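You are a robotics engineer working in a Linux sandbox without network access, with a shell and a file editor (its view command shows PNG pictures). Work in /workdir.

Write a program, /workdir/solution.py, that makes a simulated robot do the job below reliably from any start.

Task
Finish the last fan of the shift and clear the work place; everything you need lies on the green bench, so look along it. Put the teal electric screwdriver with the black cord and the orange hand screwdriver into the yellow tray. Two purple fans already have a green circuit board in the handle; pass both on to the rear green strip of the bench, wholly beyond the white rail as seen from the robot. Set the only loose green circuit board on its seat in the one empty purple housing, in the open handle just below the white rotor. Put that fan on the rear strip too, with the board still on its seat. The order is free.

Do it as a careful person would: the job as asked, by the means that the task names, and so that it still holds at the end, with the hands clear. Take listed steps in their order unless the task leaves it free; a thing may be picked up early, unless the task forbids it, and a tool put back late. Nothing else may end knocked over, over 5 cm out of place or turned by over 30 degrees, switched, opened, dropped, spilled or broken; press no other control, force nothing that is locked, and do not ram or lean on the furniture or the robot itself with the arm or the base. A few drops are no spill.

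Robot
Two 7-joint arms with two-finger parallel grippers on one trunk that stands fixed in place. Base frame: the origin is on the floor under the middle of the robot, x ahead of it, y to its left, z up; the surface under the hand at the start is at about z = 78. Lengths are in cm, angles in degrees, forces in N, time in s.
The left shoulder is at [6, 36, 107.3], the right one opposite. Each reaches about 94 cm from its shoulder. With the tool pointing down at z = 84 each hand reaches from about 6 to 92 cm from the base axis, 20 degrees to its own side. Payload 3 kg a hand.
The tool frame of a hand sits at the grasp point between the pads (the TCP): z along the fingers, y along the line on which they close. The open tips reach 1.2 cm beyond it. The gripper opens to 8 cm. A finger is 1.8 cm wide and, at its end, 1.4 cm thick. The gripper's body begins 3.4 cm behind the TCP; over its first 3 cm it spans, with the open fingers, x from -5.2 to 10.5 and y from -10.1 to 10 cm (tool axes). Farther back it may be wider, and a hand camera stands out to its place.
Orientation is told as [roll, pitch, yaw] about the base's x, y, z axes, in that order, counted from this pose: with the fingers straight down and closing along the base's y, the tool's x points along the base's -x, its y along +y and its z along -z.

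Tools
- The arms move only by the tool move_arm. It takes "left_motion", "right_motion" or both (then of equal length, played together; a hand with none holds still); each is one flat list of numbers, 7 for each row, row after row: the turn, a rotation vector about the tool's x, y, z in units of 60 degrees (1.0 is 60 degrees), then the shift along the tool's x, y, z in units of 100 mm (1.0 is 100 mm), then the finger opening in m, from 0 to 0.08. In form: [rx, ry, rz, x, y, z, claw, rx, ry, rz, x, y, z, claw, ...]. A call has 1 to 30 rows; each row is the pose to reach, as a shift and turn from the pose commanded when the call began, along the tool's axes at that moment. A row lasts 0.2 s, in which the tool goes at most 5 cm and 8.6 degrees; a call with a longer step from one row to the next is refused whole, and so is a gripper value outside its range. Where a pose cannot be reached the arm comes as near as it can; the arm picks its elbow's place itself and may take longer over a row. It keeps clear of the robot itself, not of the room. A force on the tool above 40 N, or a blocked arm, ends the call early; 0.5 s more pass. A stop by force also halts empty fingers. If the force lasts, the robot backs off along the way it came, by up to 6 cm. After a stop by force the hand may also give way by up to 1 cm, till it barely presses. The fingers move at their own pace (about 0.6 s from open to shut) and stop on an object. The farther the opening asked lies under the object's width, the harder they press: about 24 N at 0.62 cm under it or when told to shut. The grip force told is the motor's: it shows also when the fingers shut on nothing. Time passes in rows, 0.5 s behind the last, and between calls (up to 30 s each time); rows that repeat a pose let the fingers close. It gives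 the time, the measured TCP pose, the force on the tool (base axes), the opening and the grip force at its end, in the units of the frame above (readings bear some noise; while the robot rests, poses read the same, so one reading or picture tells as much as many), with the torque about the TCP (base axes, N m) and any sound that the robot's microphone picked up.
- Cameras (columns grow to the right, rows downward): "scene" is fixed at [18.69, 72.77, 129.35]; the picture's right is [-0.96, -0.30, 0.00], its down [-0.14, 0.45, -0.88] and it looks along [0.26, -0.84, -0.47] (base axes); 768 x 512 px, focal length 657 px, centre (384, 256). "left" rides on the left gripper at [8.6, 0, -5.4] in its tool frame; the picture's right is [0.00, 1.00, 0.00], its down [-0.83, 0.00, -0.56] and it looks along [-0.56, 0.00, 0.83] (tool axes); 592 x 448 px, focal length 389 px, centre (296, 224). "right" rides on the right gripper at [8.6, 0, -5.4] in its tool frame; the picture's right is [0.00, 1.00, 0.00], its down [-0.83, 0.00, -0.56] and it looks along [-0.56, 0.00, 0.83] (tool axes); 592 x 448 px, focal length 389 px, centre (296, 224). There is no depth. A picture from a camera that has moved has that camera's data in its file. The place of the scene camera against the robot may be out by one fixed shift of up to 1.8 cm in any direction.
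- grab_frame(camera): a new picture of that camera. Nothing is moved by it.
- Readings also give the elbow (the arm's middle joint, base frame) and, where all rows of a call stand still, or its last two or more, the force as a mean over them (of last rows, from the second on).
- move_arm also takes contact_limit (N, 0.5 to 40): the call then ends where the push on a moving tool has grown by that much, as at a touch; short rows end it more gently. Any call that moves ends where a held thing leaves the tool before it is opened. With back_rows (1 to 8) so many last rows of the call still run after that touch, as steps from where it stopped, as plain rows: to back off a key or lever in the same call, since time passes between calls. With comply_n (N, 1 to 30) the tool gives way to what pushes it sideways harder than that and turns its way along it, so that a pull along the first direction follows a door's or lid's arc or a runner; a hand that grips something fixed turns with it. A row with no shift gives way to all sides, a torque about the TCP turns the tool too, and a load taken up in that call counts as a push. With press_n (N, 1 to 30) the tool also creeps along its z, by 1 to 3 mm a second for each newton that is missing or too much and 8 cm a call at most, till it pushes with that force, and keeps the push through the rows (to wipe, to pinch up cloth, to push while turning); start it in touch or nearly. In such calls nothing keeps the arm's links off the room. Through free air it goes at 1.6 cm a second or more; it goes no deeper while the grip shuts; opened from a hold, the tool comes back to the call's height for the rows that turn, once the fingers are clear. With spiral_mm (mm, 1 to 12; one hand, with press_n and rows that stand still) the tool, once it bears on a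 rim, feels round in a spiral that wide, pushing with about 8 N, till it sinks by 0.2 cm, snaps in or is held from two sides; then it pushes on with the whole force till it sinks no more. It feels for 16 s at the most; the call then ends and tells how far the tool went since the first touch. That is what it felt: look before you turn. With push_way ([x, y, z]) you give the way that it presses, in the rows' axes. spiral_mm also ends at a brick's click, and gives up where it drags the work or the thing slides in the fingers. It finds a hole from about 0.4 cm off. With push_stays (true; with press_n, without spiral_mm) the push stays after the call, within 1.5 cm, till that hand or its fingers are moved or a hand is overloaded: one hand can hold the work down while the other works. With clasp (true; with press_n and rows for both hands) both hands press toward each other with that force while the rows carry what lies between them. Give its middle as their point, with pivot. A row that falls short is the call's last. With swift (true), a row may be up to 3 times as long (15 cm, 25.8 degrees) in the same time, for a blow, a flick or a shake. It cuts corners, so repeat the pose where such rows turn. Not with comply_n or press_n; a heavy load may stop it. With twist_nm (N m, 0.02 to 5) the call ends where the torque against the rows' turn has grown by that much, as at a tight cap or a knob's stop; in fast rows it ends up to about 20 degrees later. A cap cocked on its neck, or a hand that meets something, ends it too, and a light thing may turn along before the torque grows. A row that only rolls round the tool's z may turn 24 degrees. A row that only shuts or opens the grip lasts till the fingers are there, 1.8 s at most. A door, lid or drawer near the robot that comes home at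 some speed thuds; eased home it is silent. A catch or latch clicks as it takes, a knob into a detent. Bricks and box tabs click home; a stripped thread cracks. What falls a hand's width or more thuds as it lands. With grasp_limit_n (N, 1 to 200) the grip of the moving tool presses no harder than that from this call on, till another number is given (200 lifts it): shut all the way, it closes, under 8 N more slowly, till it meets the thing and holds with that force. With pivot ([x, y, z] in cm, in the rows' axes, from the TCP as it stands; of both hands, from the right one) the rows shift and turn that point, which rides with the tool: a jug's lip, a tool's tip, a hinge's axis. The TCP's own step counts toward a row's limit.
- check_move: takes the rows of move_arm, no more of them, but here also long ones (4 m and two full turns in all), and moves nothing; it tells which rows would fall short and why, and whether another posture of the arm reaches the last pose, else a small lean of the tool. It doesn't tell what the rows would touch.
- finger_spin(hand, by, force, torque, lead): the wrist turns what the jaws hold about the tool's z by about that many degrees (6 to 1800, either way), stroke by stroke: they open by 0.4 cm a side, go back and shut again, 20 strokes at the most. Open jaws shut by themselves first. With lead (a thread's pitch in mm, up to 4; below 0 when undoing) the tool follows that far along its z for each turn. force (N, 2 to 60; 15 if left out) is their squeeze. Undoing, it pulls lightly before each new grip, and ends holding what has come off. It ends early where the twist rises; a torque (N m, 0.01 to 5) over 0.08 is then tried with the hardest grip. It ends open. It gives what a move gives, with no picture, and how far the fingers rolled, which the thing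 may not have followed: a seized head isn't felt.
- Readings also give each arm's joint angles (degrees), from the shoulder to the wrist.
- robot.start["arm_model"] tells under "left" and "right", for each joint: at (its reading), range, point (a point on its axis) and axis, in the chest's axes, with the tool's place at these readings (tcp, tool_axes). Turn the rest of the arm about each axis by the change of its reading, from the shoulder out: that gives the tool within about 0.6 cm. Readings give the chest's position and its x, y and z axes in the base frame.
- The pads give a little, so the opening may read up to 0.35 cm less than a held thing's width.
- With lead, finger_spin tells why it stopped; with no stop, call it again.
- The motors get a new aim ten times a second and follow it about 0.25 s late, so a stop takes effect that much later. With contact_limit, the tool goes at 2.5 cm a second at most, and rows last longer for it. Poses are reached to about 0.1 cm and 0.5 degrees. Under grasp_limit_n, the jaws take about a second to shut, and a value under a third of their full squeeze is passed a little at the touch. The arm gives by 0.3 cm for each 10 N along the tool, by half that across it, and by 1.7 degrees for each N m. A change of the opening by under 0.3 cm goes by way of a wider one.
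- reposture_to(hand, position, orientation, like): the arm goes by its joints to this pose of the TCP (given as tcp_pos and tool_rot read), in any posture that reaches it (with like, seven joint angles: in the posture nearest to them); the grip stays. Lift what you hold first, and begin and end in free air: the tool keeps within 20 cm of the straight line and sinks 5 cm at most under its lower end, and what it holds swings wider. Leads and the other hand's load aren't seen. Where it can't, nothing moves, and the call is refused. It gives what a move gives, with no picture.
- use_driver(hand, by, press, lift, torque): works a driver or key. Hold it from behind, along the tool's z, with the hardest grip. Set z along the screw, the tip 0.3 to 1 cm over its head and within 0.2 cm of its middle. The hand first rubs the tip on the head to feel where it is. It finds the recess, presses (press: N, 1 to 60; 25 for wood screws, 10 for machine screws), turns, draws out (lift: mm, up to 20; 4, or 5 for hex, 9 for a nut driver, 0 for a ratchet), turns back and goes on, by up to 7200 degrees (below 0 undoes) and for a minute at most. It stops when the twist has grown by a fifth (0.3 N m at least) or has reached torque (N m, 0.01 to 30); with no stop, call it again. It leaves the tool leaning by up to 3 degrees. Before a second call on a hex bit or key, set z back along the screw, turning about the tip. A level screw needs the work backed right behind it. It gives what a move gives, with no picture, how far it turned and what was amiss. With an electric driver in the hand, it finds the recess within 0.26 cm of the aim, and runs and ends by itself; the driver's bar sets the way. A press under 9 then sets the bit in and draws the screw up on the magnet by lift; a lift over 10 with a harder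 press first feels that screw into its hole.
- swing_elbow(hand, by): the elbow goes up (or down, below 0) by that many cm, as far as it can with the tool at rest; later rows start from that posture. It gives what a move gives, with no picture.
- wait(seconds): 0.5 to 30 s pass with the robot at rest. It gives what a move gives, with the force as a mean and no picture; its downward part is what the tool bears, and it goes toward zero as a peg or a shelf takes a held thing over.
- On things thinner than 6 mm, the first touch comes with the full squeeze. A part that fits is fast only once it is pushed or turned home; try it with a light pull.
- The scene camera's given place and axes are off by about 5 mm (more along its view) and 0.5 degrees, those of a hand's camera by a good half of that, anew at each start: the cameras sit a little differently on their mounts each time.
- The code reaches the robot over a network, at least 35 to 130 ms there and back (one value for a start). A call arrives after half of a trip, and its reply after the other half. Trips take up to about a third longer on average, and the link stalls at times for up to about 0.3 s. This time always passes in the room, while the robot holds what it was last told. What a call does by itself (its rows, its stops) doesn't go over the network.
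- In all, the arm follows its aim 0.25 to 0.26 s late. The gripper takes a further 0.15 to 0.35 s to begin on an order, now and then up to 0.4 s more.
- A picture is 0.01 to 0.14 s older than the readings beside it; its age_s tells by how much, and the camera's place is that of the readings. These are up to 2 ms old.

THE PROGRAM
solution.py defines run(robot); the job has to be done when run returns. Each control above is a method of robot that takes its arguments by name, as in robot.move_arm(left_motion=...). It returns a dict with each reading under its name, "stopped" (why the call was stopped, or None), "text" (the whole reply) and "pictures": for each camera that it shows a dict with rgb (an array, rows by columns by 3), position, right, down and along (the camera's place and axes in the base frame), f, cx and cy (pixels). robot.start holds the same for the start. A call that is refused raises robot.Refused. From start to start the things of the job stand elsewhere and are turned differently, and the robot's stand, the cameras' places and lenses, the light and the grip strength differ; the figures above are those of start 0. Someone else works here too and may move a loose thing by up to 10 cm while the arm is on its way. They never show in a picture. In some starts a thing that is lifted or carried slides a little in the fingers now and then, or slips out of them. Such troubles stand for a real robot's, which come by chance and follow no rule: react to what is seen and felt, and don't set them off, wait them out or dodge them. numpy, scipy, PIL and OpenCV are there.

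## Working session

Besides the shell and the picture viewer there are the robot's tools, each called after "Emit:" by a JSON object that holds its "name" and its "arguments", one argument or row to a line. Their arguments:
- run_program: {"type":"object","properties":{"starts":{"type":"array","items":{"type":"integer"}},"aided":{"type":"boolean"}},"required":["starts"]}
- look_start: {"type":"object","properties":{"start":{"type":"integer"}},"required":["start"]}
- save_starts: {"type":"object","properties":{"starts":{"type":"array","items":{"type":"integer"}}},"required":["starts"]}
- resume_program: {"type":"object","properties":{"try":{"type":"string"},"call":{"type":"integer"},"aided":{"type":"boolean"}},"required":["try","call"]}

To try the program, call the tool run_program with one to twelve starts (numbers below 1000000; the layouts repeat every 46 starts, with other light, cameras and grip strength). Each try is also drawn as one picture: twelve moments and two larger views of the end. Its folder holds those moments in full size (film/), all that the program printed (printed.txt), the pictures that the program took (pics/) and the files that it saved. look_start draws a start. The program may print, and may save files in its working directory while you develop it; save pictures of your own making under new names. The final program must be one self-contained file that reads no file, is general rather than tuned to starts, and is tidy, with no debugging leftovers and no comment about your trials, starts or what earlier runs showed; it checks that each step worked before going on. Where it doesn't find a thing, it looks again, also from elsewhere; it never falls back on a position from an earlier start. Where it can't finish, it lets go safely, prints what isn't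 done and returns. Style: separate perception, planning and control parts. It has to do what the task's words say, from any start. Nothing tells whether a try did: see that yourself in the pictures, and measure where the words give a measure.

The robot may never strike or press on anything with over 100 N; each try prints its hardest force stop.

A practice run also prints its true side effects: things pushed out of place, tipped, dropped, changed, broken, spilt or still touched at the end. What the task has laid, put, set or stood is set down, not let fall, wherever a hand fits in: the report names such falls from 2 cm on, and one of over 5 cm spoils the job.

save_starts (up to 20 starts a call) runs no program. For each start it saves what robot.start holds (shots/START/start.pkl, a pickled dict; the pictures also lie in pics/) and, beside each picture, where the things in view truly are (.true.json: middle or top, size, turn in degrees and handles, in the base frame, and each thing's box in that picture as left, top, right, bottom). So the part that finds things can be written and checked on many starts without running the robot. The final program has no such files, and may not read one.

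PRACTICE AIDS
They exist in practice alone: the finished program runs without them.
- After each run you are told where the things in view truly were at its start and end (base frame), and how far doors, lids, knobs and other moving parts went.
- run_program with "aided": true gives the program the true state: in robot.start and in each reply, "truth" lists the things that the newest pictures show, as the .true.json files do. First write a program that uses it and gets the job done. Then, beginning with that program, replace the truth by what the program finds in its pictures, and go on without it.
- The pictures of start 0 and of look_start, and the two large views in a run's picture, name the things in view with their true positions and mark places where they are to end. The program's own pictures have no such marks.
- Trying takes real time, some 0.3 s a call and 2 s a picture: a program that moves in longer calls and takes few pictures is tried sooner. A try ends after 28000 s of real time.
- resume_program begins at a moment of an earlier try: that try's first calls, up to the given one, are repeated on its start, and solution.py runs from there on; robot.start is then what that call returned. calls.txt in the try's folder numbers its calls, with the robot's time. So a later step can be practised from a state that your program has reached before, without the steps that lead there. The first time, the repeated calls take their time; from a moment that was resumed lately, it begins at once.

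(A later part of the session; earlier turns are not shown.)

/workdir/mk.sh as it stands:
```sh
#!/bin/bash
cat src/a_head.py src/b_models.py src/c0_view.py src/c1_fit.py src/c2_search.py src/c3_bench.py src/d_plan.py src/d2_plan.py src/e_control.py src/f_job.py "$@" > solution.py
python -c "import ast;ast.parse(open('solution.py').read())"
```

Emit:
{"name": "run_program", "arguments": {
  "starts": [32,33,34,35,36,37,38,39,40,41,42,43]
}}

```text
start 32: the program ran to its end; ended at 724 s after 333 calls; force stops 0; side effects: none; picture: runs/053_start32/film.png
truly, at the start (base frame, cm): electric screwdriver middle [24.7, -20.9, 79.9], turned 7.0 degrees; yellow tray middle [45.8, -34.7, 80.0], turned -91.0 degrees; hand screwdriver middle [34.2, 24.3, 79.5], turned 48.0 degrees; right finished fan housing middle [58.0, 23.7, 81.3], turned -93.0 degrees; rear bench strip top [79.0, 6.0, 78.0], turned -90.0 degrees; left finished fan housing middle [58.0, 33.0, 81.3], turned -96.0 degrees; circuit board middle [44.9, 12.3, 78.4], turned 19.0 degrees; current fan board seat top [32.1, 4.7, 80.8], turned -89.0 degrees; current fan housing middle [32.8, 5.0, 80.5], turned -89.0 degrees; display lead middle [56.3, 23.0, 82.4]; wide display plug middle [53.3, 23.7, 81.6], turned 57.0 degrees; motor lead middle [57.2, 25.5, 82.6]; fitted circuit board middle [57.3, 23.5, 82.1], turned -93.0 degrees; narrow motor plug middle [55.6, 26.5, 81.5], turned -93.0 degrees; display lead middle [57.0, 31.2, 82.6]; wide display plug middle [55.3, 30.6, 81.5], turned -96.0 degrees
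truly, at the end (base frame, cm): electric screwdriver middle [46.1, -34.2, 80.1], turned 60.0 degrees; yellow tray middle [45.0, -36.3, 80.0], turned -96.0 degrees; hand screwdriver middle [42.8, -39.4, 79.8], turned -16.0 degrees; right finished fan housing middle [76.7, 24.0, 80.5], turned -90.0 degrees; rear bench strip top [79.0, 6.0, 78.0], turned -90.0 degrees; left finished fan housing middle [76.4, 36.0, 80.5], turned -90.0 degrees; circuit board middle [75.6, 3.6, 81.2], turned -60.0 degrees; current fan board seat top [75.5, 3.5, 80.8], turned -60.0 degrees; current fan housing middle [75.9, 4.1, 80.5], turned -60.0 degrees; screwdriver plug middle [52.6, -66.0, 86.5], turned -90.0 degrees; screwdriver cord middle [43.7, -59.1, 79.4]; start lever middle [42.5, -34.9, 80.1], turned to -0.0 degrees (shut 0.0, open 8.0); direction switch middle [49.6, -32.8, 80.1], slid to 0.0 (shut 0.0, open 1.4); torque ring middle [37.9, -29.0, 80.1], turned to 45.0 degrees (shut 0.0, open 180.0); screwdriver bit middle [35.2, -27.5, 80.1], turned to 0.0 degrees (shut 0.0, open 360.0)
truly, parts that move: current fan rotor turns from 0 (shut) to 360 (open) degrees: 0 at the start, -0.6 to 0.9 on the way, 0.7 at the end; right finished fan rotor turns from 0 (shut) to 360 (open) degrees: -0 at the start, -0.3 to -0 on the way, -0.3 at the end; left finished fan rotor turns from 0 (shut) to 360 (open) degrees: -0 at the start, -0.3 to -0 on the way, -0.3 at the end; direction switch slides from 0 (shut) to 14 (open) mm: 0 at the start, 0 to 0.1 on the way, 0 at the end; torque ring turns from 0 (shut) to 180 (open) degrees: 45 at the start, 45 to 45 on the way, 45 at the end; screwdriver bit turns from 0 (shut) to 360 (open) degrees: -0 at the start, -0 to -0 on the way, 0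 at the end; start lever turns from 0 (shut) to 8 (open) degrees: -0 at the start, -0 to -0 on the way, -0 at the end
All done.

start 33: the program ran to its end; ended at 650 s after 289 calls; force stops 0; side effects: none; picture: runs/053_start33/film.png
truly, at the start (base frame, cm): electric screwdriver middle [34.8, -20.9, 79.9], turned 7.0 degrees; yellow tray middle [57.5, -37.8, 80.0], turned -7.0 degrees; hand screwdriver middle [42.1, 22.1, 79.5], turned 44.0 degrees; right finished fan housing middle [68.0, 23.7, 81.3], turned -93.0 degrees; rear bench strip top [89.0, 6.0, 78.0], turned -90.0 degrees; left finished fan housing middle [68.0, 33.0, 81.3], turned -96.0 degrees; circuit board middle [58.4, 15.7, 78.4], turned -90.0 degrees; current fan board seat top [48.4, 7.1, 80.8], turned -91.0 degrees; current fan housing middle [49.1, 7.4, 80.5], turned -91.0 degrees; narrow motor plug middle [63.4, 33.6, 81.6], turned 4.0 degrees; motor lead middle [66.4, 33.7, 82.4]; display lead middle [67.0, 31.3, 82.6]; fitted circuit board middle [67.3, 32.8, 82.1], turned -96.0 degrees; wide display plug middle [65.3, 30.7, 81.5], turned -96.0 degrees; motor lead middle [67.2, 25.5, 82.6]; narrow motor plug middle [65.6, 26.5, 81.5], turned -93.0 degrees
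truly, at the end (base frame, cm): electric screwdriver middle [56.2, -39.5, 80.6], turned 20.0 degrees; yellow tray middle [57.5, -37.8, 80.0], turned -7.0 degrees; hand screwdriver middle [63.1, -35.6, 79.8], turned -81.0 degrees; right finished fan housing middle [86.2, 23.9, 80.5], turned -89.0 degrees; left finished fan housing middle [86.3, 35.7, 80.5], turned -90.0 degrees; circuit board middle [85.8, -14.4, 81.2], turned -90.0 degrees; current fan board seat top [85.8, -14.5, 80.8], turned -90.0 degrees; current fan housing middle [86.5, -14.2, 80.5], turned -90.0 degrees; screwdriver plug middle [62.6, -66.0, 86.5], turned -90.0 degrees; screwdriver cord middle [48.7, -62.8, 79.2]; start lever middle [53.0, -37.8, 80.4], turned to -0.0 degrees (shut 0.0, open 8.0); torque ring middle [53.2, -30.2, 79.8], turned to 44.9 degrees (shut 0.0, open 180.0)
truly, parts that move: voltage knob turns from 0 (shut) to 240 (open) degrees: 0 at the start, 0 to 0 on the way, 0 at the end; tester switch turns from 0 (shut) to 24 (open) degrees: -0 at the start, -0 to -0 on the way, -0 at the end; current fan rotor turns from 0 (shut) to 360 (open) degrees: 0 at the start, -0.3 to 0.4 on the way, 0.3 at the end; screwdriver bit turns from 0 (shut) to 360 (open) degrees: -0 at the start, -0 to -0 on the way, -0 at the end; right finished fan rotor turns from 0 (shut) to 360 (open) degrees: -0 at the start, -0.2 to -0 on the way, -0.2 at the end; direction switch slides from 0 (shut) to 14 (open) mm: 0 at the start, 0 to 0 on the way, 0 at the end; torque ring turns from 0 (shut) to 180 (open) degrees: 45 at the start, 44.9 to 45 on the way, 44.9 at the end; start lever turns from 0 (shut) to 8 (open) degrees: -0 at the start, -0 to -0 on the way, -0 at the end
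All done.

start 34: the program ran to its end; ended at 683 s after 336 calls; force stops 0; side effects: none; picture: runs/053_start34/film.png
truly, at the start (base frame, cm): electric screwdriver middle [34.7, -16.0, 79.9], turned 7.0 degrees; yellow tray middle [55.8, -29.7, 80.0], turned -91.0 degrees; hand screwdriver middle [55.9, 40.6, 79.5], turned 91.0 degrees; right finished fan housing middle [68.0, 28.7, 81.3], turned -93.0 degrees; rear bench strip top [89.0, 11.0, 78.0], turned -90.0 degrees; left finished fan housing middle [68.0, 38.0, 81.3], turned -96.0 degrees; circuit board middle [62.7, -5.2, 78.4], turned -82.0 degrees; current fan board seat top [54.4, 16.0, 80.8], turned 114.0 degrees; current fan housing middle [53.9, 15.5, 80.5], turned 114.0 degrees; screw tray middle [48.2, -4.9, 79.5], turned -100.0 degrees; torque ring middle [34.0, -6.2, 79.9], turned to 45.0 degrees (shut 0.0, open 180.0); screwdriver bit middle [33.6, -3.2, 79.9], turned to -0.0 degrees (shut 0.0, open 360.0); start lever middle [32.0, -13.5, 79.9], turned to -0.0 degrees (shut 0.0, open 8.0); current fan rotor middle [49.5, 13.5, 82.0], turned to 0.0 degrees (shut 0.0, open 360.0); motor lead middle [55.9, 14.8, 81.6]; display lead middle [55.0, 17.0, 81.6]
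truly, at the end (base frame, cm): electric screwdriver middle [57.2, -28.4, 80.1], turned 65.0 degrees; yellow tray middle [55.8, -29.7, 80.0], turned -91.0 degrees; hand screwdriver middle [52.8, -34.9, 79.8], turned -16.0 degrees; right finished fan housing middle [86.6, 27.9, 80.5], turned -90.0 degrees; left finished fan housing middle [86.8, 40.1, 80.5], turned -90.0 degrees; circuit board middle [81.4, 14.6, 81.2], turned 179.0 degrees; current fan board seat top [81.4, 14.7, 80.8], turned 179.0 degrees; current fan housing middle [81.7, 14.0, 80.5], turned 179.0 degrees; screwdriver plug middle [62.6, -61.0, 86.5], turned -90.0 degrees; screwdriver cord middle [55.1, -53.3, 79.4]; start lever middle [53.7, -29.4, 80.1], turned to -0.0 degrees (shut 0.0, open 8.0)
truly, parts that move: torque ring turns from 0 (shut) to 180 (open) degrees: 45 at the start, 45 to 45 on the way, 45 at the end; screwdriver bit turns from 0 (shut) to 360 (open) degrees: -0 at the start, -0 to -0 on the way, -0 at the end; start lever turns from 0 (shut) to 8 (open) degrees: -0 at the start, -0 to -0 on the way, -0 at the end; current fan rotor turns from 0 (shut) to 360 (open) degrees: 0 at the start, -0.1 to 5.5 on the way, 5.5 at the end; voltage knob turns from 0 (shut) to 240 (open) degrees: 0 at the start, 0 to 0 on the way, 0 at the end; right finished fan rotor turns from 0 (shut) to 360 (open) degrees: -0 at the start, -0 to -0 on the way, -0 at the end; direction switch slides from 0 (shut) to 14 (open) mm: 0 at the start, 0 to 0 on the way, 0 at the end; left finished fan rotor turns from 0 (shut) to 360 (open) degrees: -0 at the start, -0.3 to -0 on the way, -0.3 at the end
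All done.

start 35: the program ran to its end; ended at 751 s after 245 calls; force stops 0; side effects: none; picture: runs/053_start35/film.png
truly, at the start (base frame, cm): electric screwdriver middle [95.2, 21.0, 79.9], turned -173.0 degrees; yellow tray middle [74.2, 34.7, 80.0], turned 89.0 degrees; hand screwdriver middle [85.2, -26.4, 79.5], turned 16.0 degrees; right finished fan housing middle [62.1, -23.7, 81.3], turned 87.0 degrees; rear bench strip top [41.0, -6.0, 78.0], turned 90.0 degrees; left finished fan housing middle [62.0, -33.0, 81.3], turned 84.0 degrees; circuit board middle [76.3, -17.7, 78.4], turned 161.0 degrees; current fan board seat top [85.2, -4.5, 80.8], turned -68.0 degrees; current fan housing middle [85.7, -4.0, 80.5], turned -68.0 degrees; left finished fan rotor middle [57.2, -32.5, 82.8], turned to -0.0 degrees (shut 0.0, open 360.0); right finished fan rotor middle [57.2, -23.5, 82.8], turned to -0.0 degrees (shut 0.0, open 360.0); display lead middle [63.0, -31.2, 82.6]; motor lead middle [62.8, -25.5, 82.6]; fitted circuit board middle [62.7, -32.7, 82.1], turned 84.0 degrees; motor lead middle [63.6, -33.7, 82.4]; fitted circuit board middle [62.7, -23.4, 82.1], turned 87.0 degrees
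truly, at the end (base frame, cm): electric screwdriver middle [95.2, 21.0, 79.9], turned -173.0 degrees; yellow tray middle [74.2, 34.7, 80.0], turned 89.0 degrees; hand screwdriver middle [77.0, 39.7, 79.8], turned 163.0 degrees; right finished fan housing middle [43.5, -20.0, 80.5], turned 90.0 degrees; rear bench strip top [41.0, -6.0, 78.0], turned 90.0 degrees; left finished fan housing middle [43.5, -32.0, 80.5], turned 90.0 degrees; circuit board middle [60.4, -10.5, 78.7], turned -113.0 degrees; current fan board seat top [79.2, -7.3, 80.8], turned -68.0 degrees; current fan housing middle [79.7, -6.7, 80.5], turned -68.0 degrees; screwdriver plug middle [67.4, 66.0, 86.5], turned 90.0 degrees; motor lead middle [45.1, -32.6, 81.6]; left finished fan rotor middle [38.6, -32.1, 82.0], turned to -0.2 degrees (shut 0.0, open 360.0); fitted circuit board middle [44.1, -31.7, 81.3], turned 90.0 degrees; narrow motor plug middle [48.1, -32.1, 80.8], turned -171.0 degrees
truly, parts that move: left finished fan rotor turns from 0 (shut) to 360 (open) degrees: -0 at the start, -0.2 to -0 on the way, -0.2 at the end; right finished fan rotor turns from 0 (shut) to 360 (open) degrees: -0 at the start, -0 to 0.2 on the way, 0.2 at the end; direction switch slides from 0 (shut) to 14 (open) mm: 0 at the start, 0 to 0 on the way, 0 at the end; current fan rotor turns from 0 (shut) to 360 (open) degrees: 0 at the start, 0 to 0.3 on the way, 0.3 at the end; screwdriver bit turns from 0 (shut) to 360 (open) degrees: -0 at the start, -0 to -0 on the way, -0 at the end; torque ring turns from 0 (shut) to 180 (open) degrees: 45 at the start, 45 to 45 on the way, 45 at the end; start lever turns from 0 (shut) to 8 (open) degrees: -0 at the start, -0 to -0 on the way, -0 at the end
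board onto its seat: the held thing left the fingers
board onto its seat: no hand has a way to move the fan
last fan onto the rear strip: its board is not seated
electric screwdriver into the tray: no hand has a way to move the electric screwdriver
board onto its seat: no hand has a way to move the fan
last fan onto the rear strip: its board is not seated
electric screwdriver into the tray: no hand has a way to move the electric screwdriver
board onto its seat: no hand has a way to move the fan
last fan onto the rear strip: its board is not seated
electric screwdriver into the tray: no hand has a way to move the electric screwdriver
board onto its seat: no hand has a way to move the fan
last fan onto the rear strip: its board is not seated
electric screwdriver into the tray: no hand has a way to move the electric screwdriver
Not done: board onto its seat; last fan onto the rear strip; electric screwdriver into the tray

start 36: the program ran to its end; ended at 733 s after 316 calls; force stops 0; side effects: none; picture: runs/053_start36/film.png
truly, at the start (base frame, cm): electric screwdriver middle [24.7, -20.9, 79.9], turned 7.0 degrees; yellow tray middle [48.6, -34.0, 80.0], turned -9.0 degrees; hand screwdriver middle [24.3, 23.2, 79.5], turned 86.0 degrees; right finished fan housing middle [58.0, 23.7, 81.3], turned -93.0 degrees; rear bench strip top [79.0, 6.0, 78.0], turned -90.0 degrees; left finished fan housing middle [58.0, 33.0, 81.3], turned -96.0 degrees; circuit board middle [43.2, 14.0, 78.4], turned -33.0 degrees; current fan board seat top [32.1, 4.7, 80.8], turned -89.0 degrees; current fan housing middle [32.8, 5.0, 80.5], turned -89.0 degrees; motor lead middle [57.2, 25.5, 82.6]; display lead middle [56.3, 23.0, 82.4]; display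 lead middle [57.0, 31.2, 82.6]; wide display plug middle [53.3, 23.7, 81.6], turned 57.0 degrees; fitted circuit board middle [57.3, 23.5, 82.1], turned -93.0 degrees; narrow motor plug middle [55.6, 26.5, 81.5], turned -93.0 degrees; motor lead middle [56.5, 33.7, 82.4]
truly, at the end (base frame, cm): electric screwdriver middle [46.9, -36.0, 80.6], turned 17.0 degrees; yellow tray middle [48.6, -34.0, 80.0], turned -9.0 degrees; hand screwdriver middle [54.2, -31.9, 79.8], turned -83.0 degrees; right finished fan housing middle [76.1, 24.1, 80.5], turned -90.0 degrees; left finished fan housing middle [76.1, 35.9, 80.5], turned -90.0 degrees; circuit board middle [75.6, 7.3, 81.2], turned -60.0 degrees; current fan board seat top [75.6, 7.3, 80.8], turned -60.0 degrees; current fan housing middle [76.0, 7.9, 80.5], turned -60.0 degrees; screwdriver plug middle [52.6, -66.0, 86.5], turned -90.0 degrees; screwdriver cord middle [33.6, -56.6, 79.1]; direction switch middle [50.4, -37.3, 80.8], slid to 0.0 (shut 0.0, open 1.4); start lever middle [43.8, -34.1, 80.4], turned to -0.0 degrees (shut 0.0, open 8.0)
truly, parts that move: current fan rotor turns from 0 (shut) to 360 (open) degrees: 0 at the start, -0.1 to 2 on the way, 1.9 at the end; right finished fan rotor turns from 0 (shut) to 360 (open) degrees: -0 at the start, -0.2 to -0 on the way, -0.2 at the end; left finished fan rotor turns from 0 (shut) to 360 (open) degrees: -0 at the start, -0.1 to -0 on the way, -0.1 at the end; direction switch slides from 0 (shut) to 14 (open) mm: 0 at the start, 0 to 0 on the way, 0 at the end; torque ring turns from 0 (shut) to 180 (open) degrees: 45 at the start, 45 to 45 on the way, 45 at the end; screwdriver bit turns from 0 (shut) to 360 (open) degrees: -0 at the start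, -0 to -0 on the way, 0 at the end; start lever turns from 0 (shut) to 8 (open) degrees: -0 at the start, -0 to -0 on the way, -0 at the end
All done.

start 37: the program ran to its end; ended at 727 s after 327 calls; force stops 0; side effects: none; picture: runs/053_start37/film.png
truly, at the start (base frame, cm): electric screwdriver middle [34.7, -26.0, 79.9], turned 7.0 degrees; yellow tray middle [54.4, -39.6, 80.0], turned -167.0 degrees; hand screwdriver middle [42.4, 17.0, 79.5], turned -68.0 degrees; right finished fan housing middle [68.0, 18.7, 81.3], turned -93.0 degrees; rear bench strip top [89.0, 1.0, 78.0], turned -90.0 degrees; left finished fan housing middle [68.0, 28.0, 81.3], turned -96.0 degrees; circuit board middle [53.1, 10.5, 78.4], turned -55.0 degrees; current fan board seat top [42.1, -0.3, 80.8], turned -89.0 degrees; current fan housing middle [42.8, 0.0, 80.5], turned -89.0 degrees; screw tray middle [48.2, -14.9, 79.5], turned -100.0 degrees; narrow motor plug middle [63.4, 28.6, 81.6], turned 4.0 degrees; wide display plug middle [63.3, 18.7, 81.6], turned 57.0 degrees; display lead middle [67.0, 26.2, 82.6]; motor lead middle [66.5, 28.7, 82.4]; wide display plug middle [65.3, 25.6, 81.5], turned -96.0 degrees; motor lead middle [67.2, 20.5, 82.6]
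truly, at the end (base frame, cm): electric screwdriver middle [54.3, -42.1, 80.6], turned 38.0 degrees; yellow tray middle [54.4, -39.6, 80.0], turned -167.0 degrees; hand screwdriver middle [59.1, -35.8, 79.8], turned -62.0 degrees; right finished fan housing middle [86.5, 17.9, 80.5], turned -90.0 degrees; rear bench strip top [89.0, 1.0, 78.0], turned -90.0 degrees; left finished fan housing middle [86.3, 32.1, 80.5], turned -90.0 degrees; circuit board middle [86.1, -14.3, 81.2], turned -90.0 degrees; current fan board seat top [86.1, -14.3, 80.8], turned -90.0 degrees; current fan housing middle [86.7, -14.0, 80.5], turned -90.0 degrees; screwdriver cord middle [45.6, -63.0, 79.1]; screwdriver plug middle [62.6, -71.0, 86.5], turned -90.0 degrees; start lever middle [50.7, -41.4, 80.4], turned to -0.0 degrees (shut 0.0, open 8.0); torque ring middle [48.7, -34.1, 79.8], turned to 45.0 degrees (shut 0.0, open 180.0); screwdriver bit middle [46.9, -31.8, 79.5], turned to 0.0 degrees (shut 0.0, open 360.0)
truly, parts that move: voltage knob turns from 0 (shut) to 240 (open) degrees: 0 at the start, 0 to 0 on the way, 0 at the end; tester switch turns from 0 (shut) to 24 (open) degrees: -0 at the start, -0 to -0 on the way, -0 at the end; current fan rotor turns from 0 (shut) to 360 (open) degrees: 0 at the start, 0 to 4.8 on the way, 4.8 at the end; start lever turns from 0 (shut) to 8 (open) degrees: -0 at the start, -0 to -0 on the way, -0 at the end; direction switch slides from 0 (shut) to 14 (open) mm: 0 at the start, 0 to 0 on the way, -0 at the end; screwdriver bit turns from 0 (shut) to 360 (open) degrees: -0 at the start, -0 to -0 on the way, 0 at the end; torque ring turns from 0 (shut) to 180 (open) degrees: 45 at the start, 45 to 45 on the way, 45 at the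 end; right finished fan rotor turns from 0 (shut) to 360 (open) degrees: -0 at the start, -0 to 0.1 on the way, 0.1 at the end
All done.

start 38: the program ran to its end; ended at 742 s after 377 calls; force stops 0; side effects: none; picture: runs/053_start38/film.png
truly, at the start (base frame, cm): electric screwdriver middle [34.7, -21.0, 79.9], turned 7.0 degrees; yellow tray middle [60.1, -37.9, 80.0], turned 4.0 degrees; hand screwdriver middle [40.0, 16.9, 79.5], turned 27.0 degrees; right finished fan housing middle [68.0, 23.7, 81.3], turned -93.0 degrees; rear bench strip top [89.0, 6.0, 78.0], turned -90.0 degrees; left finished fan housing middle [68.0, 33.0, 81.3], turned -96.0 degrees; circuit board middle [62.4, -6.0, 78.4], turned -16.0 degrees; current fan board seat top [49.5, 3.8, 80.8], turned 91.0 degrees; current fan housing middle [48.8, 3.5, 80.5], turned 91.0 degrees; wide display plug middle [63.3, 23.7, 81.6], turned 57.0 degrees; display lead middle [66.3, 23.0, 82.4]; motor lead middle [67.2, 25.5, 82.6]; narrow motor plug middle [65.6, 26.5, 81.5], turned -93.0 degrees; fitted circuit board middle [67.3, 23.5, 82.1], turned -93.0 degrees; display lead middle [67.0, 31.2, 82.6]; wide display plug middle [65.3, 30.6, 81.5], turned -96.0 degrees
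truly, at the end (base frame, cm): electric screwdriver middle [59.1, -39.7, 80.6], turned 30.0 degrees; yellow tray middle [60.1, -37.8, 80.0], turned 4.0 degrees; hand screwdriver middle [65.4, -34.7, 79.8], turned -71.0 degrees; right finished fan housing middle [86.3, 24.0, 80.5], turned -89.0 degrees; rear bench strip top [89.0, 6.0, 78.0], turned -90.0 degrees; left finished fan housing middle [86.0, 36.1, 80.5], turned -89.0 degrees; circuit board middle [81.3, 8.8, 81.2], turned -180.0 degrees; current fan board seat top [81.3, 8.8, 80.8], turned -180.0 degrees; current fan housing middle [81.6, 8.2, 80.5], turned -180.0 degrees; voltage knob middle [45.8, 69.7, 84.9], turned to 0.0 degrees (shut 0.0, open 240.0); tester switch middle [39.7, 69.7, 83.9], turned to -0.0 degrees (shut 0.0, open 24.0); screwdriver plug middle [62.6, -66.0, 86.5], turned -90.0 degrees; screwdriver cord middle [50.6, -62.3, 79.2]; motor tester middle [45.5, 75.5, 81.0], turned -90.0 degrees; start lever middle [55.7, -38.5, 80.4], turned to -0.0 degrees (shut 0.0, open 8.0); direction switch middle [62.8, -40.2, 80.8], slid to 0.0 (shut 0.0, open 1.4)
truly, parts that move: voltage knob turns from 0 (shut) to 240 (open) degrees: 0 at the start, 0 to 0 on the way, 0 at the end; tester switch turns from 0 (shut) to 24 (open) degrees: -0 at the start, -0 to -0 on the way, -0 at the end; current fan rotor turns from 0 (shut) to 360 (open) degrees: -0 at the start, -1.6 to 8.4 on the way, 1.6 at the end; screwdriver bit turns from 0 (shut) to 360 (open) degrees: -0 at the start, -0 to -0 on the way, -0 at the end; torque ring turns from 0 (shut) to 180 (open) degrees: 45 at the start, 45 to 45 on the way, 45 at the end; right finished fan rotor turns from 0 (shut) to 360 (open) degrees: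 -0 at the start, -0.1 to -0 on the way, -0.1 at the end; direction switch slides from 0 (shut) to 14 (open) mm: 0 at the start, 0 to 0 on the way, 0 at the end; start lever turns from 0 (shut) to 8 (open) degrees: -0 at the start, -0 to -0 on the way, -0 at the end
board onto its seat: the held board or the fan under it is not where it should be
board onto its seat: the held board or the fan under it is not where it should be
All done.

start 39: the program ran to its end; ended at 784 s after 312 calls; force stops 0; side effects: none; picture: runs/053_start39/film.png
truly, at the start (base frame, cm): electric screwdriver middle [29.7, -21.0, 79.9], turned 7.0 degrees; yellow tray middle [47.7, -38.2, 80.1], turned 6.0 degrees; hand screwdriver middle [35.5, 27.9, 79.5], turned 5.0 degrees; right finished fan housing middle [63.0, 23.7, 81.3], turned -93.0 degrees; rear bench strip top [84.0, 6.0, 78.0], turned -90.0 degrees; left finished fan housing middle [63.0, 33.0, 81.3], turned -96.0 degrees; circuit board middle [50.0, -0.3, 78.4], turned -64.0 degrees; current fan housing middle [37.7, 6.1, 80.5], turned -9.0 degrees; display lead middle [62.0, 31.2, 82.6]; motor lead middle [62.2, 25.5, 82.6]; motor lead middle [61.5, 33.7, 82.4]; narrow motor plug middle [58.4, 33.6, 81.6], turned 4.0 degrees; display lead middle [61.3, 23.0, 82.4]; wide display plug middle [60.3, 30.6, 81.5], turned -96.0 degrees; wide display plug middle [58.3, 23.7, 81.6], turned 57.0 degrees; fitted circuit board middle [62.3, 32.7, 82.1], turned -96.0 degrees
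truly, at the end (base frame, cm): electric screwdriver middle [46.8, -40.0, 80.6], turned 32.0 degrees; yellow tray middle [47.7, -38.1, 80.0], turned 6.0 degrees; hand screwdriver middle [52.5, -34.6, 79.8], turned -68.0 degrees; right finished fan housing middle [81.3, 24.1, 80.5], turned -90.0 degrees; left finished fan housing middle [81.0, 36.1, 80.5], turned -90.0 degrees; circuit board middle [77.1, 7.1, 81.2], turned 1.0 degrees; current fan board seat top [77.1, 7.1, 80.8], turned 0.0 degrees; current fan housing middle [76.8, 7.7, 80.5], turned 0.0 degrees; screwdriver plug middle [57.6, -66.0, 86.5], turned -90.0 degrees; screwdriver cord middle [40.0, -59.5, 79.3]; direction switch middle [50.5, -40.4, 80.8], slid to 0.0 (shut 0.0, open 1.4); start lever middle [43.3, -39.0, 80.4], turned to -0.0 degrees (shut 0.0, open 8.0); torque ring middle [41.9, -31.6, 79.8], turned to 45.0 degrees (shut 0.0, open 180.0); screwdriver bit middle [40.3, -29.1, 79.5], turned to 0.0 degrees (shut 0.0, open 360.0)
truly, parts that move: voltage knob turns from 0 (shut) to 240 (open) degrees: 0 at the start, 0 to 0 on the way, 0 at the end; tester switch turns from 0 (shut) to 24 (open) degrees: -0 at the start, -0 to -0 on the way, -0 at the end; current fan rotor turns from 0 (shut) to 360 (open) degrees: 0 at the start, -0.7 to 0.1 on the way, -0.5 at the end; right finished fan rotor turns from 0 (shut) to 360 (open) degrees: -0 at the start, -0 to 0.4 on the way, 0.4 at the end; left finished fan rotor turns from 0 (shut) to 360 (open) degrees: -0 at the start, -0 to 0.1 on the way, 0.1 at the end; direction switch slides from 0 (shut) to 14 (open) mm: 0 at the start, 0 to 0 on the way, 0 at the end; torque ring turns from 0 (shut) to 180 (open) degrees: 45 at the start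, 45 to 45 on the way, 45 at the end; screwdriver bit turns from 0 (shut) to 360 (open) degrees: -0 at the start, -0 to -0 on the way, 0 at the end
All done.

start 40: the program ran to its end; ended at 743 s after 316 calls; force stops 0; side effects: none; picture: runs/053_start40/film.png
truly, at the start (base frame, cm): electric screwdriver middle [29.7, -26.0, 79.9], turned 7.0 degrees; yellow tray middle [50.7, -44.7, 80.0], turned 14.0 degrees; hand screwdriver middle [47.8, 27.4, 79.5], turned 111.0 degrees; right finished fan housing middle [63.0, 18.7, 81.3], turned -93.0 degrees; rear bench strip top [84.0, 1.0, 78.0], turned -90.0 degrees; left finished fan housing middle [63.0, 28.0, 81.3], turned -96.0 degrees; circuit board middle [52.3, 2.7, 78.4], turned 93.0 degrees; current fan board seat top [33.5, 2.6, 80.8], turned -48.0 degrees; current fan housing middle [33.8, 3.2, 80.5], turned -48.0 degrees; display lead middle [62.0, 26.2, 82.6]; motor lead middle [61.5, 28.7, 82.4]; narrow motor plug middle [58.4, 28.6, 81.6], turned 4.0 degrees; motor lead middle [62.2, 20.5, 82.6]; wide display plug middle [60.3, 25.6, 81.5], turned -96.0 degrees; fitted circuit board middle [62.3, 27.7, 82.1], turned -96.0 degrees; wide display plug middle [58.3, 18.7, 81.6], turned 57.0 degrees
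truly, at the end (base frame, cm): electric screwdriver middle [50.2, -47.1, 80.6], turned 41.0 degrees; yellow tray middle [50.7, -44.7, 80.0], turned 14.0 degrees; hand screwdriver middle [54.8, -40.7, 79.7], turned -62.0 degrees; right finished fan housing middle [81.5, 17.9, 80.5], turned -90.0 degrees; rear bench strip top [84.0, 1.0, 78.0], turned -90.0 degrees; left finished fan housing middle [81.7, 29.8, 80.5], turned -91.0 degrees; circuit board middle [78.6, 1.3, 81.2], turned -32.0 degrees; current fan board seat top [78.7, 1.2, 80.8], turned -32.0 degrees; current fan housing middle [78.8, 2.0, 80.5], turned -32.0 degrees; screwdriver plug middle [57.6, -71.0, 86.5], turned -90.0 degrees; screwdriver cord middle [40.6, -63.6, 79.2]; start lever middle [46.6, -46.6, 80.4], turned to -0.0 degrees (shut 0.0, open 8.0); torque ring middle [44.1, -39.5, 79.8], turned to 45.0 degrees (shut 0.0, open 180.0); screwdriver bit middle [42.1, -37.3, 79.5], turned to -0.0 degrees (shut 0.0, open 360.0)
truly, parts that move: voltage knob turns from 0 (shut) to 240 (open) degrees: 0 at the start, 0 to 0 on the way, 0 at the end; tester switch turns from 0 (shut) to 24 (open) degrees: -0 at the start, -0 to -0 on the way, -0 at the end; current fan rotor turns from 0 (shut) to 360 (open) degrees: 0 at the start, 0 to 1.9 on the way, 1.8 at the end; left finished fan rotor turns from 0 (shut) to 360 (open) degrees: -0 at the start, -0 to 0.2 on the way, 0.2 at the end; right finished fan rotor turns from 0 (shut) to 360 (open) degrees: -0 at the start, -0.3 to -0 on the way, -0.3 at the end; start lever turns from 0 (shut) to 8 (open) degrees: -0 at the start, -0 to -0 on the way, -0 at the end; direction switch slides from 0 (shut) to 14 (open) mm: 0 at the start, 0 to 0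 on the way, 0 at the end; screwdriver bit turns from 0 (shut) to 360 (open) degrees: -0 at the start, -0 to -0 on the way, -0 at the end
hand screwdriver into the tray: the held thing left the fingers
All done.

start 41: the program ran to its end; ended at 684 s after 294 calls; force stops 0; side effects: none; picture: runs/053_start41/film.png
truly, at the start (base frame, cm): electric screwdriver middle [29.7, -26.0, 79.9], turned 7.0 degrees; yellow tray middle [51.2, -43.1, 80.0], turned -4.0 degrees; hand screwdriver middle [37.0, 18.0, 79.5], turned -123.0 degrees; right finished fan housing middle [63.0, 18.7, 81.3], turned -93.0 degrees; rear bench strip top [84.0, 1.0, 78.0], turned -90.0 degrees; left finished fan housing middle [63.0, 28.0, 81.3], turned -96.0 degrees; circuit board middle [56.7, -18.8, 78.4], turned 180.0 degrees; current fan board seat top [56.8, 2.3, 80.8], turned 59.0 degrees; current fan housing middle [56.1, 2.4, 80.5], turned 59.0 degrees; display lead middle [62.0, 26.2, 82.6]; motor lead middle [61.5, 28.7, 82.4]; left finished fan rotor middle [67.8, 27.5, 82.8], turned to -0.0 degrees (shut 0.0, open 360.0); fitted circuit board middle [62.3, 27.7, 82.1], turned -96.0 degrees; narrow motor plug middle [58.4, 28.6, 81.6], turned 4.0 degrees; wide display plug middle [60.3, 25.6, 81.5], turned -96.0 degrees; motor lead middle [62.2, 20.5, 82.6]
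truly, at the end (base frame, cm): electric screwdriver middle [50.4, -45.3, 80.6], turned 23.0 degrees; yellow tray middle [51.4, -43.3, 80.0], turned -3.0 degrees; hand screwdriver middle [56.8, -40.6, 79.8], turned -77.0 degrees; right finished fan housing middle [81.1, 18.2, 80.5], turned -90.0 degrees; rear bench strip top [84.0, 1.0, 78.0], turned -90.0 degrees; left finished fan housing middle [81.1, 32.1, 80.5], turned -90.0 degrees; circuit board middle [81.5, -22.1, 81.2], turned 60.0 degrees; current fan board seat top [81.5, -22.0, 80.8], turned 60.0 degrees; current fan housing middle [80.8, -22.0, 80.5], turned 60.0 degrees; screwdriver plug middle [57.6, -71.0, 86.5], turned -90.0 degrees; screwdriver cord middle [39.3, -63.6, 79.2]; start lever middle [47.1, -43.7, 80.4], turned to -0.0 degrees (shut 0.0, open 8.0); torque ring middle [47.0, -36.1, 79.8], turned to 44.9 degrees (shut 0.0, open 180.0); screwdriver bit middle [45.8, -33.4, 79.5], turned to 0.0 degrees (shut 0.0, open 360.0)
truly, parts that move: left finished fan rotor turns from 0 (shut) to 360 (open) degrees: -0 at the start, -0 to 0.2 on the way, 0.2 at the end; voltage knob turns from 0 (shut) to 240 (open) degrees: 0 at the start, 0 to 0 on the way, 0 at the end; tester switch turns from 0 (shut) to 24 (open) degrees: -0 at the start, -0 to -0 on the way, -0 at the end; current fan rotor turns from 0 (shut) to 360 (open) degrees: 0 at the start, 0 to 0.7 on the way, 0.4 at the end; right finished fan rotor turns from 0 (shut) to 360 (open) degrees: -0 at the start, -0 to 0.1 on the way, 0.1 at the end; start lever turns from 0 (shut) to 8 (open) degrees: -0 at the start, -0 to -0 on the way, -0 at the end; direction switch slides from 0 (shut) to 14 (open) mm: 0 at the start, 0 to 0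 on the way, -0 at the end; screwdriver bit turns from 0 (shut) to 360 (open) degrees: -0 at the start, -0 to -0 on the way, 0 at the end
board onto its seat: the held thing left the fingers
All done.

start 42: the program ran to its end; ended at 586 s after 279 calls; force stops 0; side effects: none; picture: runs/053_start42/film.png
truly, at the start (base frame, cm): electric screwdriver middle [29.8, -15.9, 79.9], turned 7.0 degrees; yellow tray middle [51.2, -32.8, 80.0], turned -17.0 degrees; hand screwdriver middle [34.0, 31.0, 79.5], turned 42.0 degrees; right finished fan housing middle [63.0, 28.7, 81.3], turned -93.0 degrees; rear bench strip top [84.0, 11.0, 78.0], turned -90.0 degrees; left finished fan housing middle [63.0, 38.0, 81.3], turned -96.0 degrees; circuit board middle [54.8, 2.2, 78.4], turned 2.0 degrees; current fan board seat top [43.0, 11.0, 80.8], turned -2.0 degrees; current fan housing middle [42.7, 11.7, 80.5], turned -2.0 degrees; screw tray middle [43.2, -4.9, 79.5], turned -100.0 degrees; motor lead middle [61.4, 38.7, 82.4]; display lead middle [62.0, 36.3, 82.6]; narrow motor plug middle [58.4, 38.6, 81.6], turned 4.0 degrees; fitted circuit board middle [62.3, 37.8, 82.1], turned -96.0 degrees; wide display plug middle [60.3, 35.7, 81.5], turned -96.0 degrees; left finished fan rotor middle [67.8, 37.5, 82.8], turned to -0.0 degrees (shut 0.0, open 360.0)
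truly, at the end (base frame, cm): electric screwdriver middle [49.5, -34.6, 80.6], turned 10.0 degrees; yellow tray middle [51.2, -32.8, 80.0], turned -17.0 degrees; hand screwdriver middle [57.1, -31.6, 79.8], turned -91.0 degrees; right finished fan housing middle [81.7, 28.2, 80.5], turned -90.0 degrees; rear bench strip top [84.0, 11.0, 78.0], turned -90.0 degrees; left finished fan housing middle [81.6, 40.0, 80.5], turned -90.0 degrees; circuit board middle [77.0, 11.2, 81.2], turned -1.0 degrees; current fan board seat top [77.0, 11.2, 80.8], turned 0.0 degrees; current fan housing middle [76.7, 11.9, 80.5], turned 0.0 degrees; screwdriver plug middle [57.6, -61.0, 86.5], turned -90.0 degrees; voltage knob middle [40.8, 74.7, 84.9], turned to 0.0 degrees (shut 0.0, open 240.0); screwdriver cord middle [42.1, -58.0, 79.1]; motor tester middle [40.5, 80.5, 81.0], turned -90.0 degrees; direction switch middle [52.8, -36.3, 80.8], slid to 0.0 (shut 0.0, open 1.4); start lever middle [46.7, -32.3, 80.4], turned to -0.0 degrees (shut 0.0, open 8.0); tester cord middle [54.2, 85.3, 79.0]
truly, parts that move: left finished fan rotor turns from 0 (shut) to 360 (open) degrees: -0 at the start, -0 to 0.1 on the way, 0.1 at the end; current fan rotor turns from 0 (shut) to 360 (open) degrees: 0 at the start, 0 to 2.3 on the way, 2.3 at the end; screwdriver bit turns from 0 (shut) to 360 (open) degrees: -0 at the start, -0 to -0 on the way, -0 at the end; torque ring turns from 0 (shut) to 180 (open) degrees: 45 at the start, 44.6 to 45 on the way, 44.7 at the end; right finished fan rotor turns from 0 (shut) to 360 (open) degrees: -0 at the start, -0.3 to -0 on the way, -0.3 at the end; voltage knob turns from 0 (shut) to 240 (open) degrees: 0 at the start, 0 to 0 on the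 way, 0 at the end; direction switch slides from 0 (shut) to 14 (open) mm: 0 at the start, 0 to 0 on the way, 0 at the end; start lever turns from 0 (shut) to 8 (open) degrees: -0 at the start, -0 to -0 on the way, -0 at the end
All done.

start 43: the program ran to its end; ended at 705 s after 357 calls; force stops 0; side effects: none; picture: runs/053_start43/film.png
truly, at the start (base frame, cm): electric screwdriver middle [34.8, -20.9, 79.9], turned 7.0 degrees; yellow tray middle [56.1, -37.0, 80.0], turned -177.0 degrees; hand screwdriver middle [37.4, 29.6, 79.5], turned 178.0 degrees; right finished fan housing middle [68.0, 23.7, 81.3], turned -93.0 degrees; rear bench strip top [89.0, 6.0, 78.0], turned -90.0 degrees; left finished fan housing middle [68.0, 33.0, 81.3], turned -96.0 degrees; circuit board middle [60.4, 13.4, 78.4], turned -2.0 degrees; current fan board seat top [40.8, 7.3, 80.8], turned 167.0 degrees; current fan housing middle [41.0, 6.6, 80.5], turned 167.0 degrees; wide display plug middle [63.3, 23.7, 81.6], turned 57.0 degrees; display lead middle [66.3, 23.0, 82.4]; motor lead middle [67.2, 25.5, 82.6]; narrow motor plug middle [65.6, 26.5, 81.5], turned -93.0 degrees; fitted circuit board middle [67.3, 23.5, 82.1], turned -93.0 degrees; display lead middle [67.0, 31.3, 82.6]; wide display plug middle [65.3, 30.7, 81.5], turned -96.0 degrees
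truly, at the end (base frame, cm): electric screwdriver middle [55.3, -39.2, 80.6], turned 29.0 degrees; yellow tray middle [56.1, -37.0, 80.0], turned -177.0 degrees; hand screwdriver middle [61.4, -34.1, 79.8], turned -71.0 degrees; right finished fan housing middle [86.1, 23.9, 80.5], turned -90.0 degrees; left finished fan housing middle [86.1, 36.1, 80.5], turned -90.0 degrees; circuit board middle [81.0, 8.5, 81.2], turned -179.0 degrees; current fan board seat top [81.0, 8.5, 80.8], turned -180.0 degrees; current fan housing middle [81.3, 7.9, 80.5], turned -180.0 degrees; screwdriver plug middle [62.6, -66.0, 86.5], turned -90.0 degrees; screwdriver cord middle [49.4, -62.4, 79.2]; start lever middle [51.9, -38.0, 80.4], turned to -0.0 degrees (shut 0.0, open 8.0); direction switch middle [59.0, -39.7, 80.8], slid to 0.0 (shut 0.0, open 1.4); torque ring middle [50.9, -30.5, 79.8], turned to 44.9 degrees (shut 0.0, open 180.0); screwdriver bit middle [49.4, -27.9, 79.5], turned to 0.0 degrees (shut 0.0, open 360.0)
truly, parts that move: voltage knob turns from 0 (shut) to 240 (open) degrees: 0 at the start, 0 to 0 on the way, 0 at the end; tester switch turns from 0 (shut) to 24 (open) degrees: -0 at the start, -0 to -0 on the way, -0 at the end; current fan rotor turns from 0 (shut) to 360 (open) degrees: 0 at the start, 0 to 3.3 on the way, 2.7 at the end; right finished fan rotor turns from 0 (shut) to 360 (open) degrees: -0 at the start, -0 to 0.1 on the way, 0.1 at the end; start lever turns from 0 (shut) to 8 (open) degrees: -0 at the start, -0 to -0 on the way, -0 at the end; direction switch slides from 0 (shut) to 14 (open) mm: 0 at the start, 0 to 0 on the way, 0 at the end; torque ring turns from 0 (shut) to 180 (open) degrees: 45 at the start, 44.9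 to 45 on the way, 44.9 at the end; screwdriver bit turns from 0 (shut) to 360 (open) degrees: -0 at the start, -0 to -0 on the way, 0 at the end
board onto its seat: the held thing left the fingers
All done.
```

View /workdir/runs/053_start35/film.png

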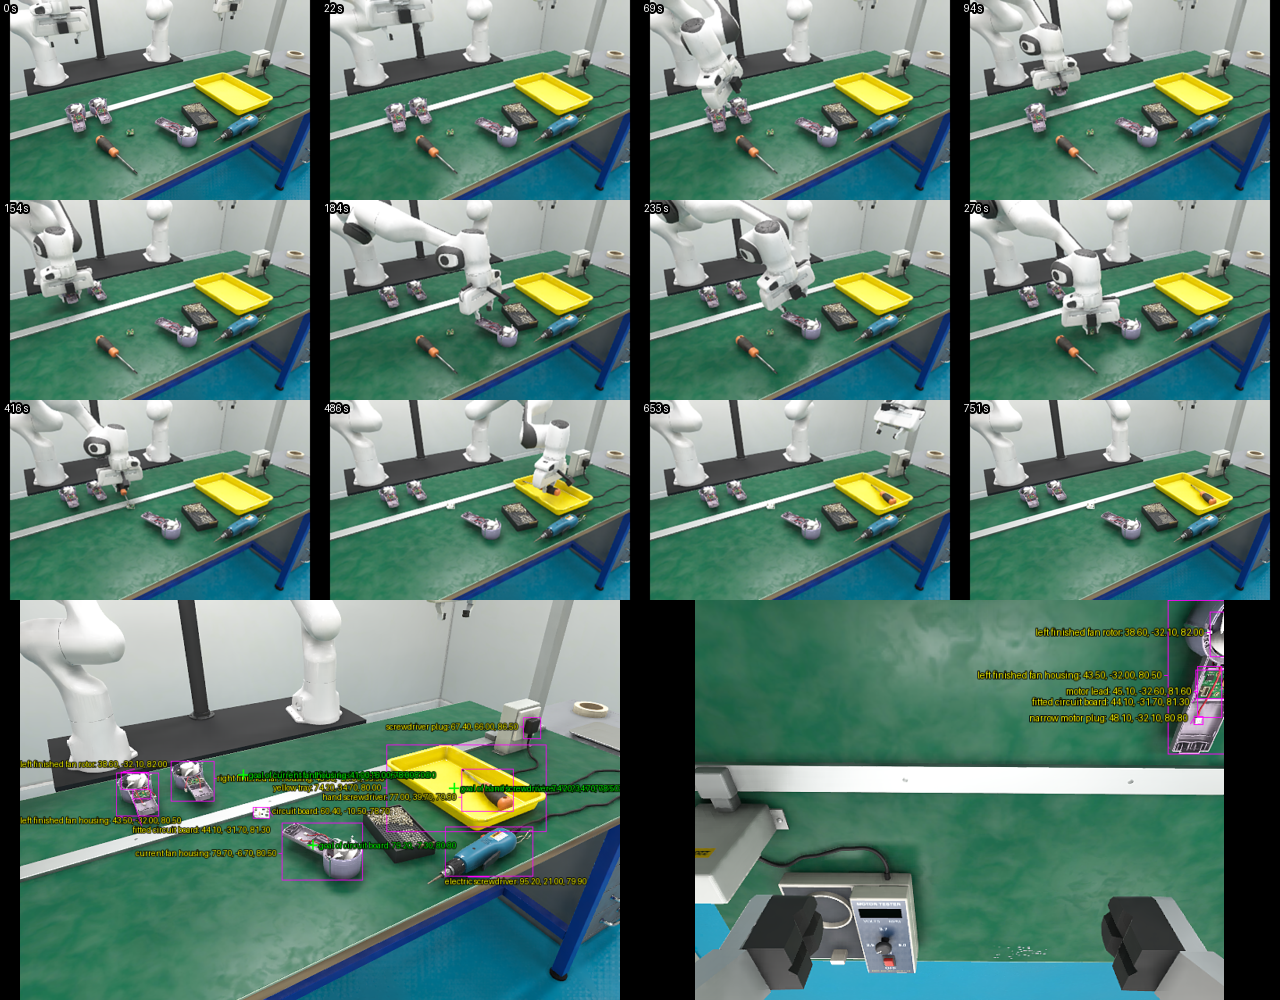

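```bash
cd /workdir && cp solution.py solution_v53.txt && ./mk.sh dev_log.py
```

```text
(no output)
```

Emit:
{"name": "run_program", "arguments": {
  "starts": [35]
}}

```text
start 35: the program ran to its end; ended at 715 s after 246 calls; force stops 0; side effects: none; picture: runs/054_start35/film.png
truly, at the start (base frame, cm): electric screwdriver middle [95.2, 21.0, 79.9], turned -173.0 degrees; yellow tray middle [74.2, 34.7, 80.0], turned 89.0 degrees; hand screwdriver middle [85.2, -26.4, 79.5], turned 16.0 degrees; right finished fan housing middle [62.1, -23.7, 81.3], turned 87.0 degrees; rear bench strip top [41.0, -6.0, 78.0], turned 90.0 degrees; left finished fan housing middle [62.0, -33.0, 81.3], turned 84.0 degrees; circuit board middle [76.3, -17.7, 78.4], turned 161.0 degrees; current fan board seat top [85.2, -4.5, 80.8], turned -68.0 degrees; current fan housing middle [85.7, -4.0, 80.5], turned -68.0 degrees; left finished fan rotor middle [57.2, -32.5, 82.8], turned to -0.0 degrees (shut 0.0, open 360.0); right finished fan rotor middle [57.2, -23.5, 82.8], turned to -0.0 degrees (shut 0.0, open 360.0); display lead middle [63.0, -31.2, 82.6]; motor lead middle [62.8, -25.5, 82.6]; fitted circuit board middle [62.7, -32.7, 82.1], turned 84.0 degrees; motor lead middle [63.6, -33.7, 82.4]; fitted circuit board middle [62.7, -23.4, 82.1], turned 87.0 degrees
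truly, at the end (base frame, cm): electric screwdriver middle [95.2, 21.0, 79.9], turned -173.0 degrees; yellow tray middle [74.2, 34.7, 80.0], turned 89.0 degrees; hand screwdriver middle [77.1, 39.9, 79.8], turned 164.0 degrees; right finished fan housing middle [43.5, -20.1, 80.5], turned 90.0 degrees; rear bench strip top [41.0, -6.0, 78.0], turned 90.0 degrees; left finished fan housing middle [43.5, -32.1, 80.5], turned 90.0 degrees; circuit board middle [60.1, -13.8, 78.7], turned -156.0 degrees; current fan board seat top [79.2, -7.5, 80.8], turned -69.0 degrees; current fan housing middle [79.7, -7.0, 80.5], turned -69.0 degrees; screwdriver plug middle [67.4, 66.0, 86.5], turned 90.0 degrees; motor lead middle [45.1, -32.6, 81.6]; left finished fan rotor middle [38.6, -32.1, 82.0], turned to -0.1 degrees (shut 0.0, open 360.0); fitted circuit board middle [44.1, -31.8, 81.3], turned 90.0 degrees; narrow motor plug middle [48.0, -32.1, 80.8], turned -91.0 degrees
truly, parts that move: left finished fan rotor turns from 0 (shut) to 360 (open) degrees: -0 at the start, -0.1 to -0 on the way, -0.1 at the end; right finished fan rotor turns from 0 (shut) to 360 (open) degrees: -0 at the start, -0 to 0.1 on the way, 0.1 at the end; direction switch slides from 0 (shut) to 14 (open) mm: 0 at the start, 0 to 0 on the way, 0 at the end; current fan rotor turns from 0 (shut) to 360 (open) degrees: 0 at the start, 0 to 0.2 on the way, 0.2 at the end; screwdriver bit turns from 0 (shut) to 360 (open) degrees: -0 at the start, -0 to -0 on the way, -0 at the end; torque ring turns from 0 (shut) to 180 (open) degrees: 45 at the start, 45 to 45 on the way, 45 at the end; start lever turns from 0 (shut) to 8 (open) degrees: -0 at the start, -0 to -0 on the way, -0 at the end
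board onto its seat: the held thing left the fingers
board onto its seat: no hand has a way to move the fan
last fan onto the rear strip: its board is not seated
hand screwdriver into the tray: the hand screwdriver is no longer where it was
electric screwdriver into the tray: no hand has a way to move the electric screwdriver
board onto its seat: no hand has a way to move the fan
last fan onto the rear strip: its board is not seated
electric screwdriver into the tray: no hand has a way to move the electric screwdriver
board onto its seat: no hand has a way to move the fan
last fan onto the rear strip: its board is not seated
electric screwdriver into the tray: no hand has a way to move the electric screwdriver
board onto its seat: no hand has a way to move the fan
last fan onto the rear strip: its board is not seated
electric screwdriver into the tray: no hand has a way to move the electric screwdriver
Not done: board onto its seat; last fan onto the rear strip; electric screwdriver into the tray
```

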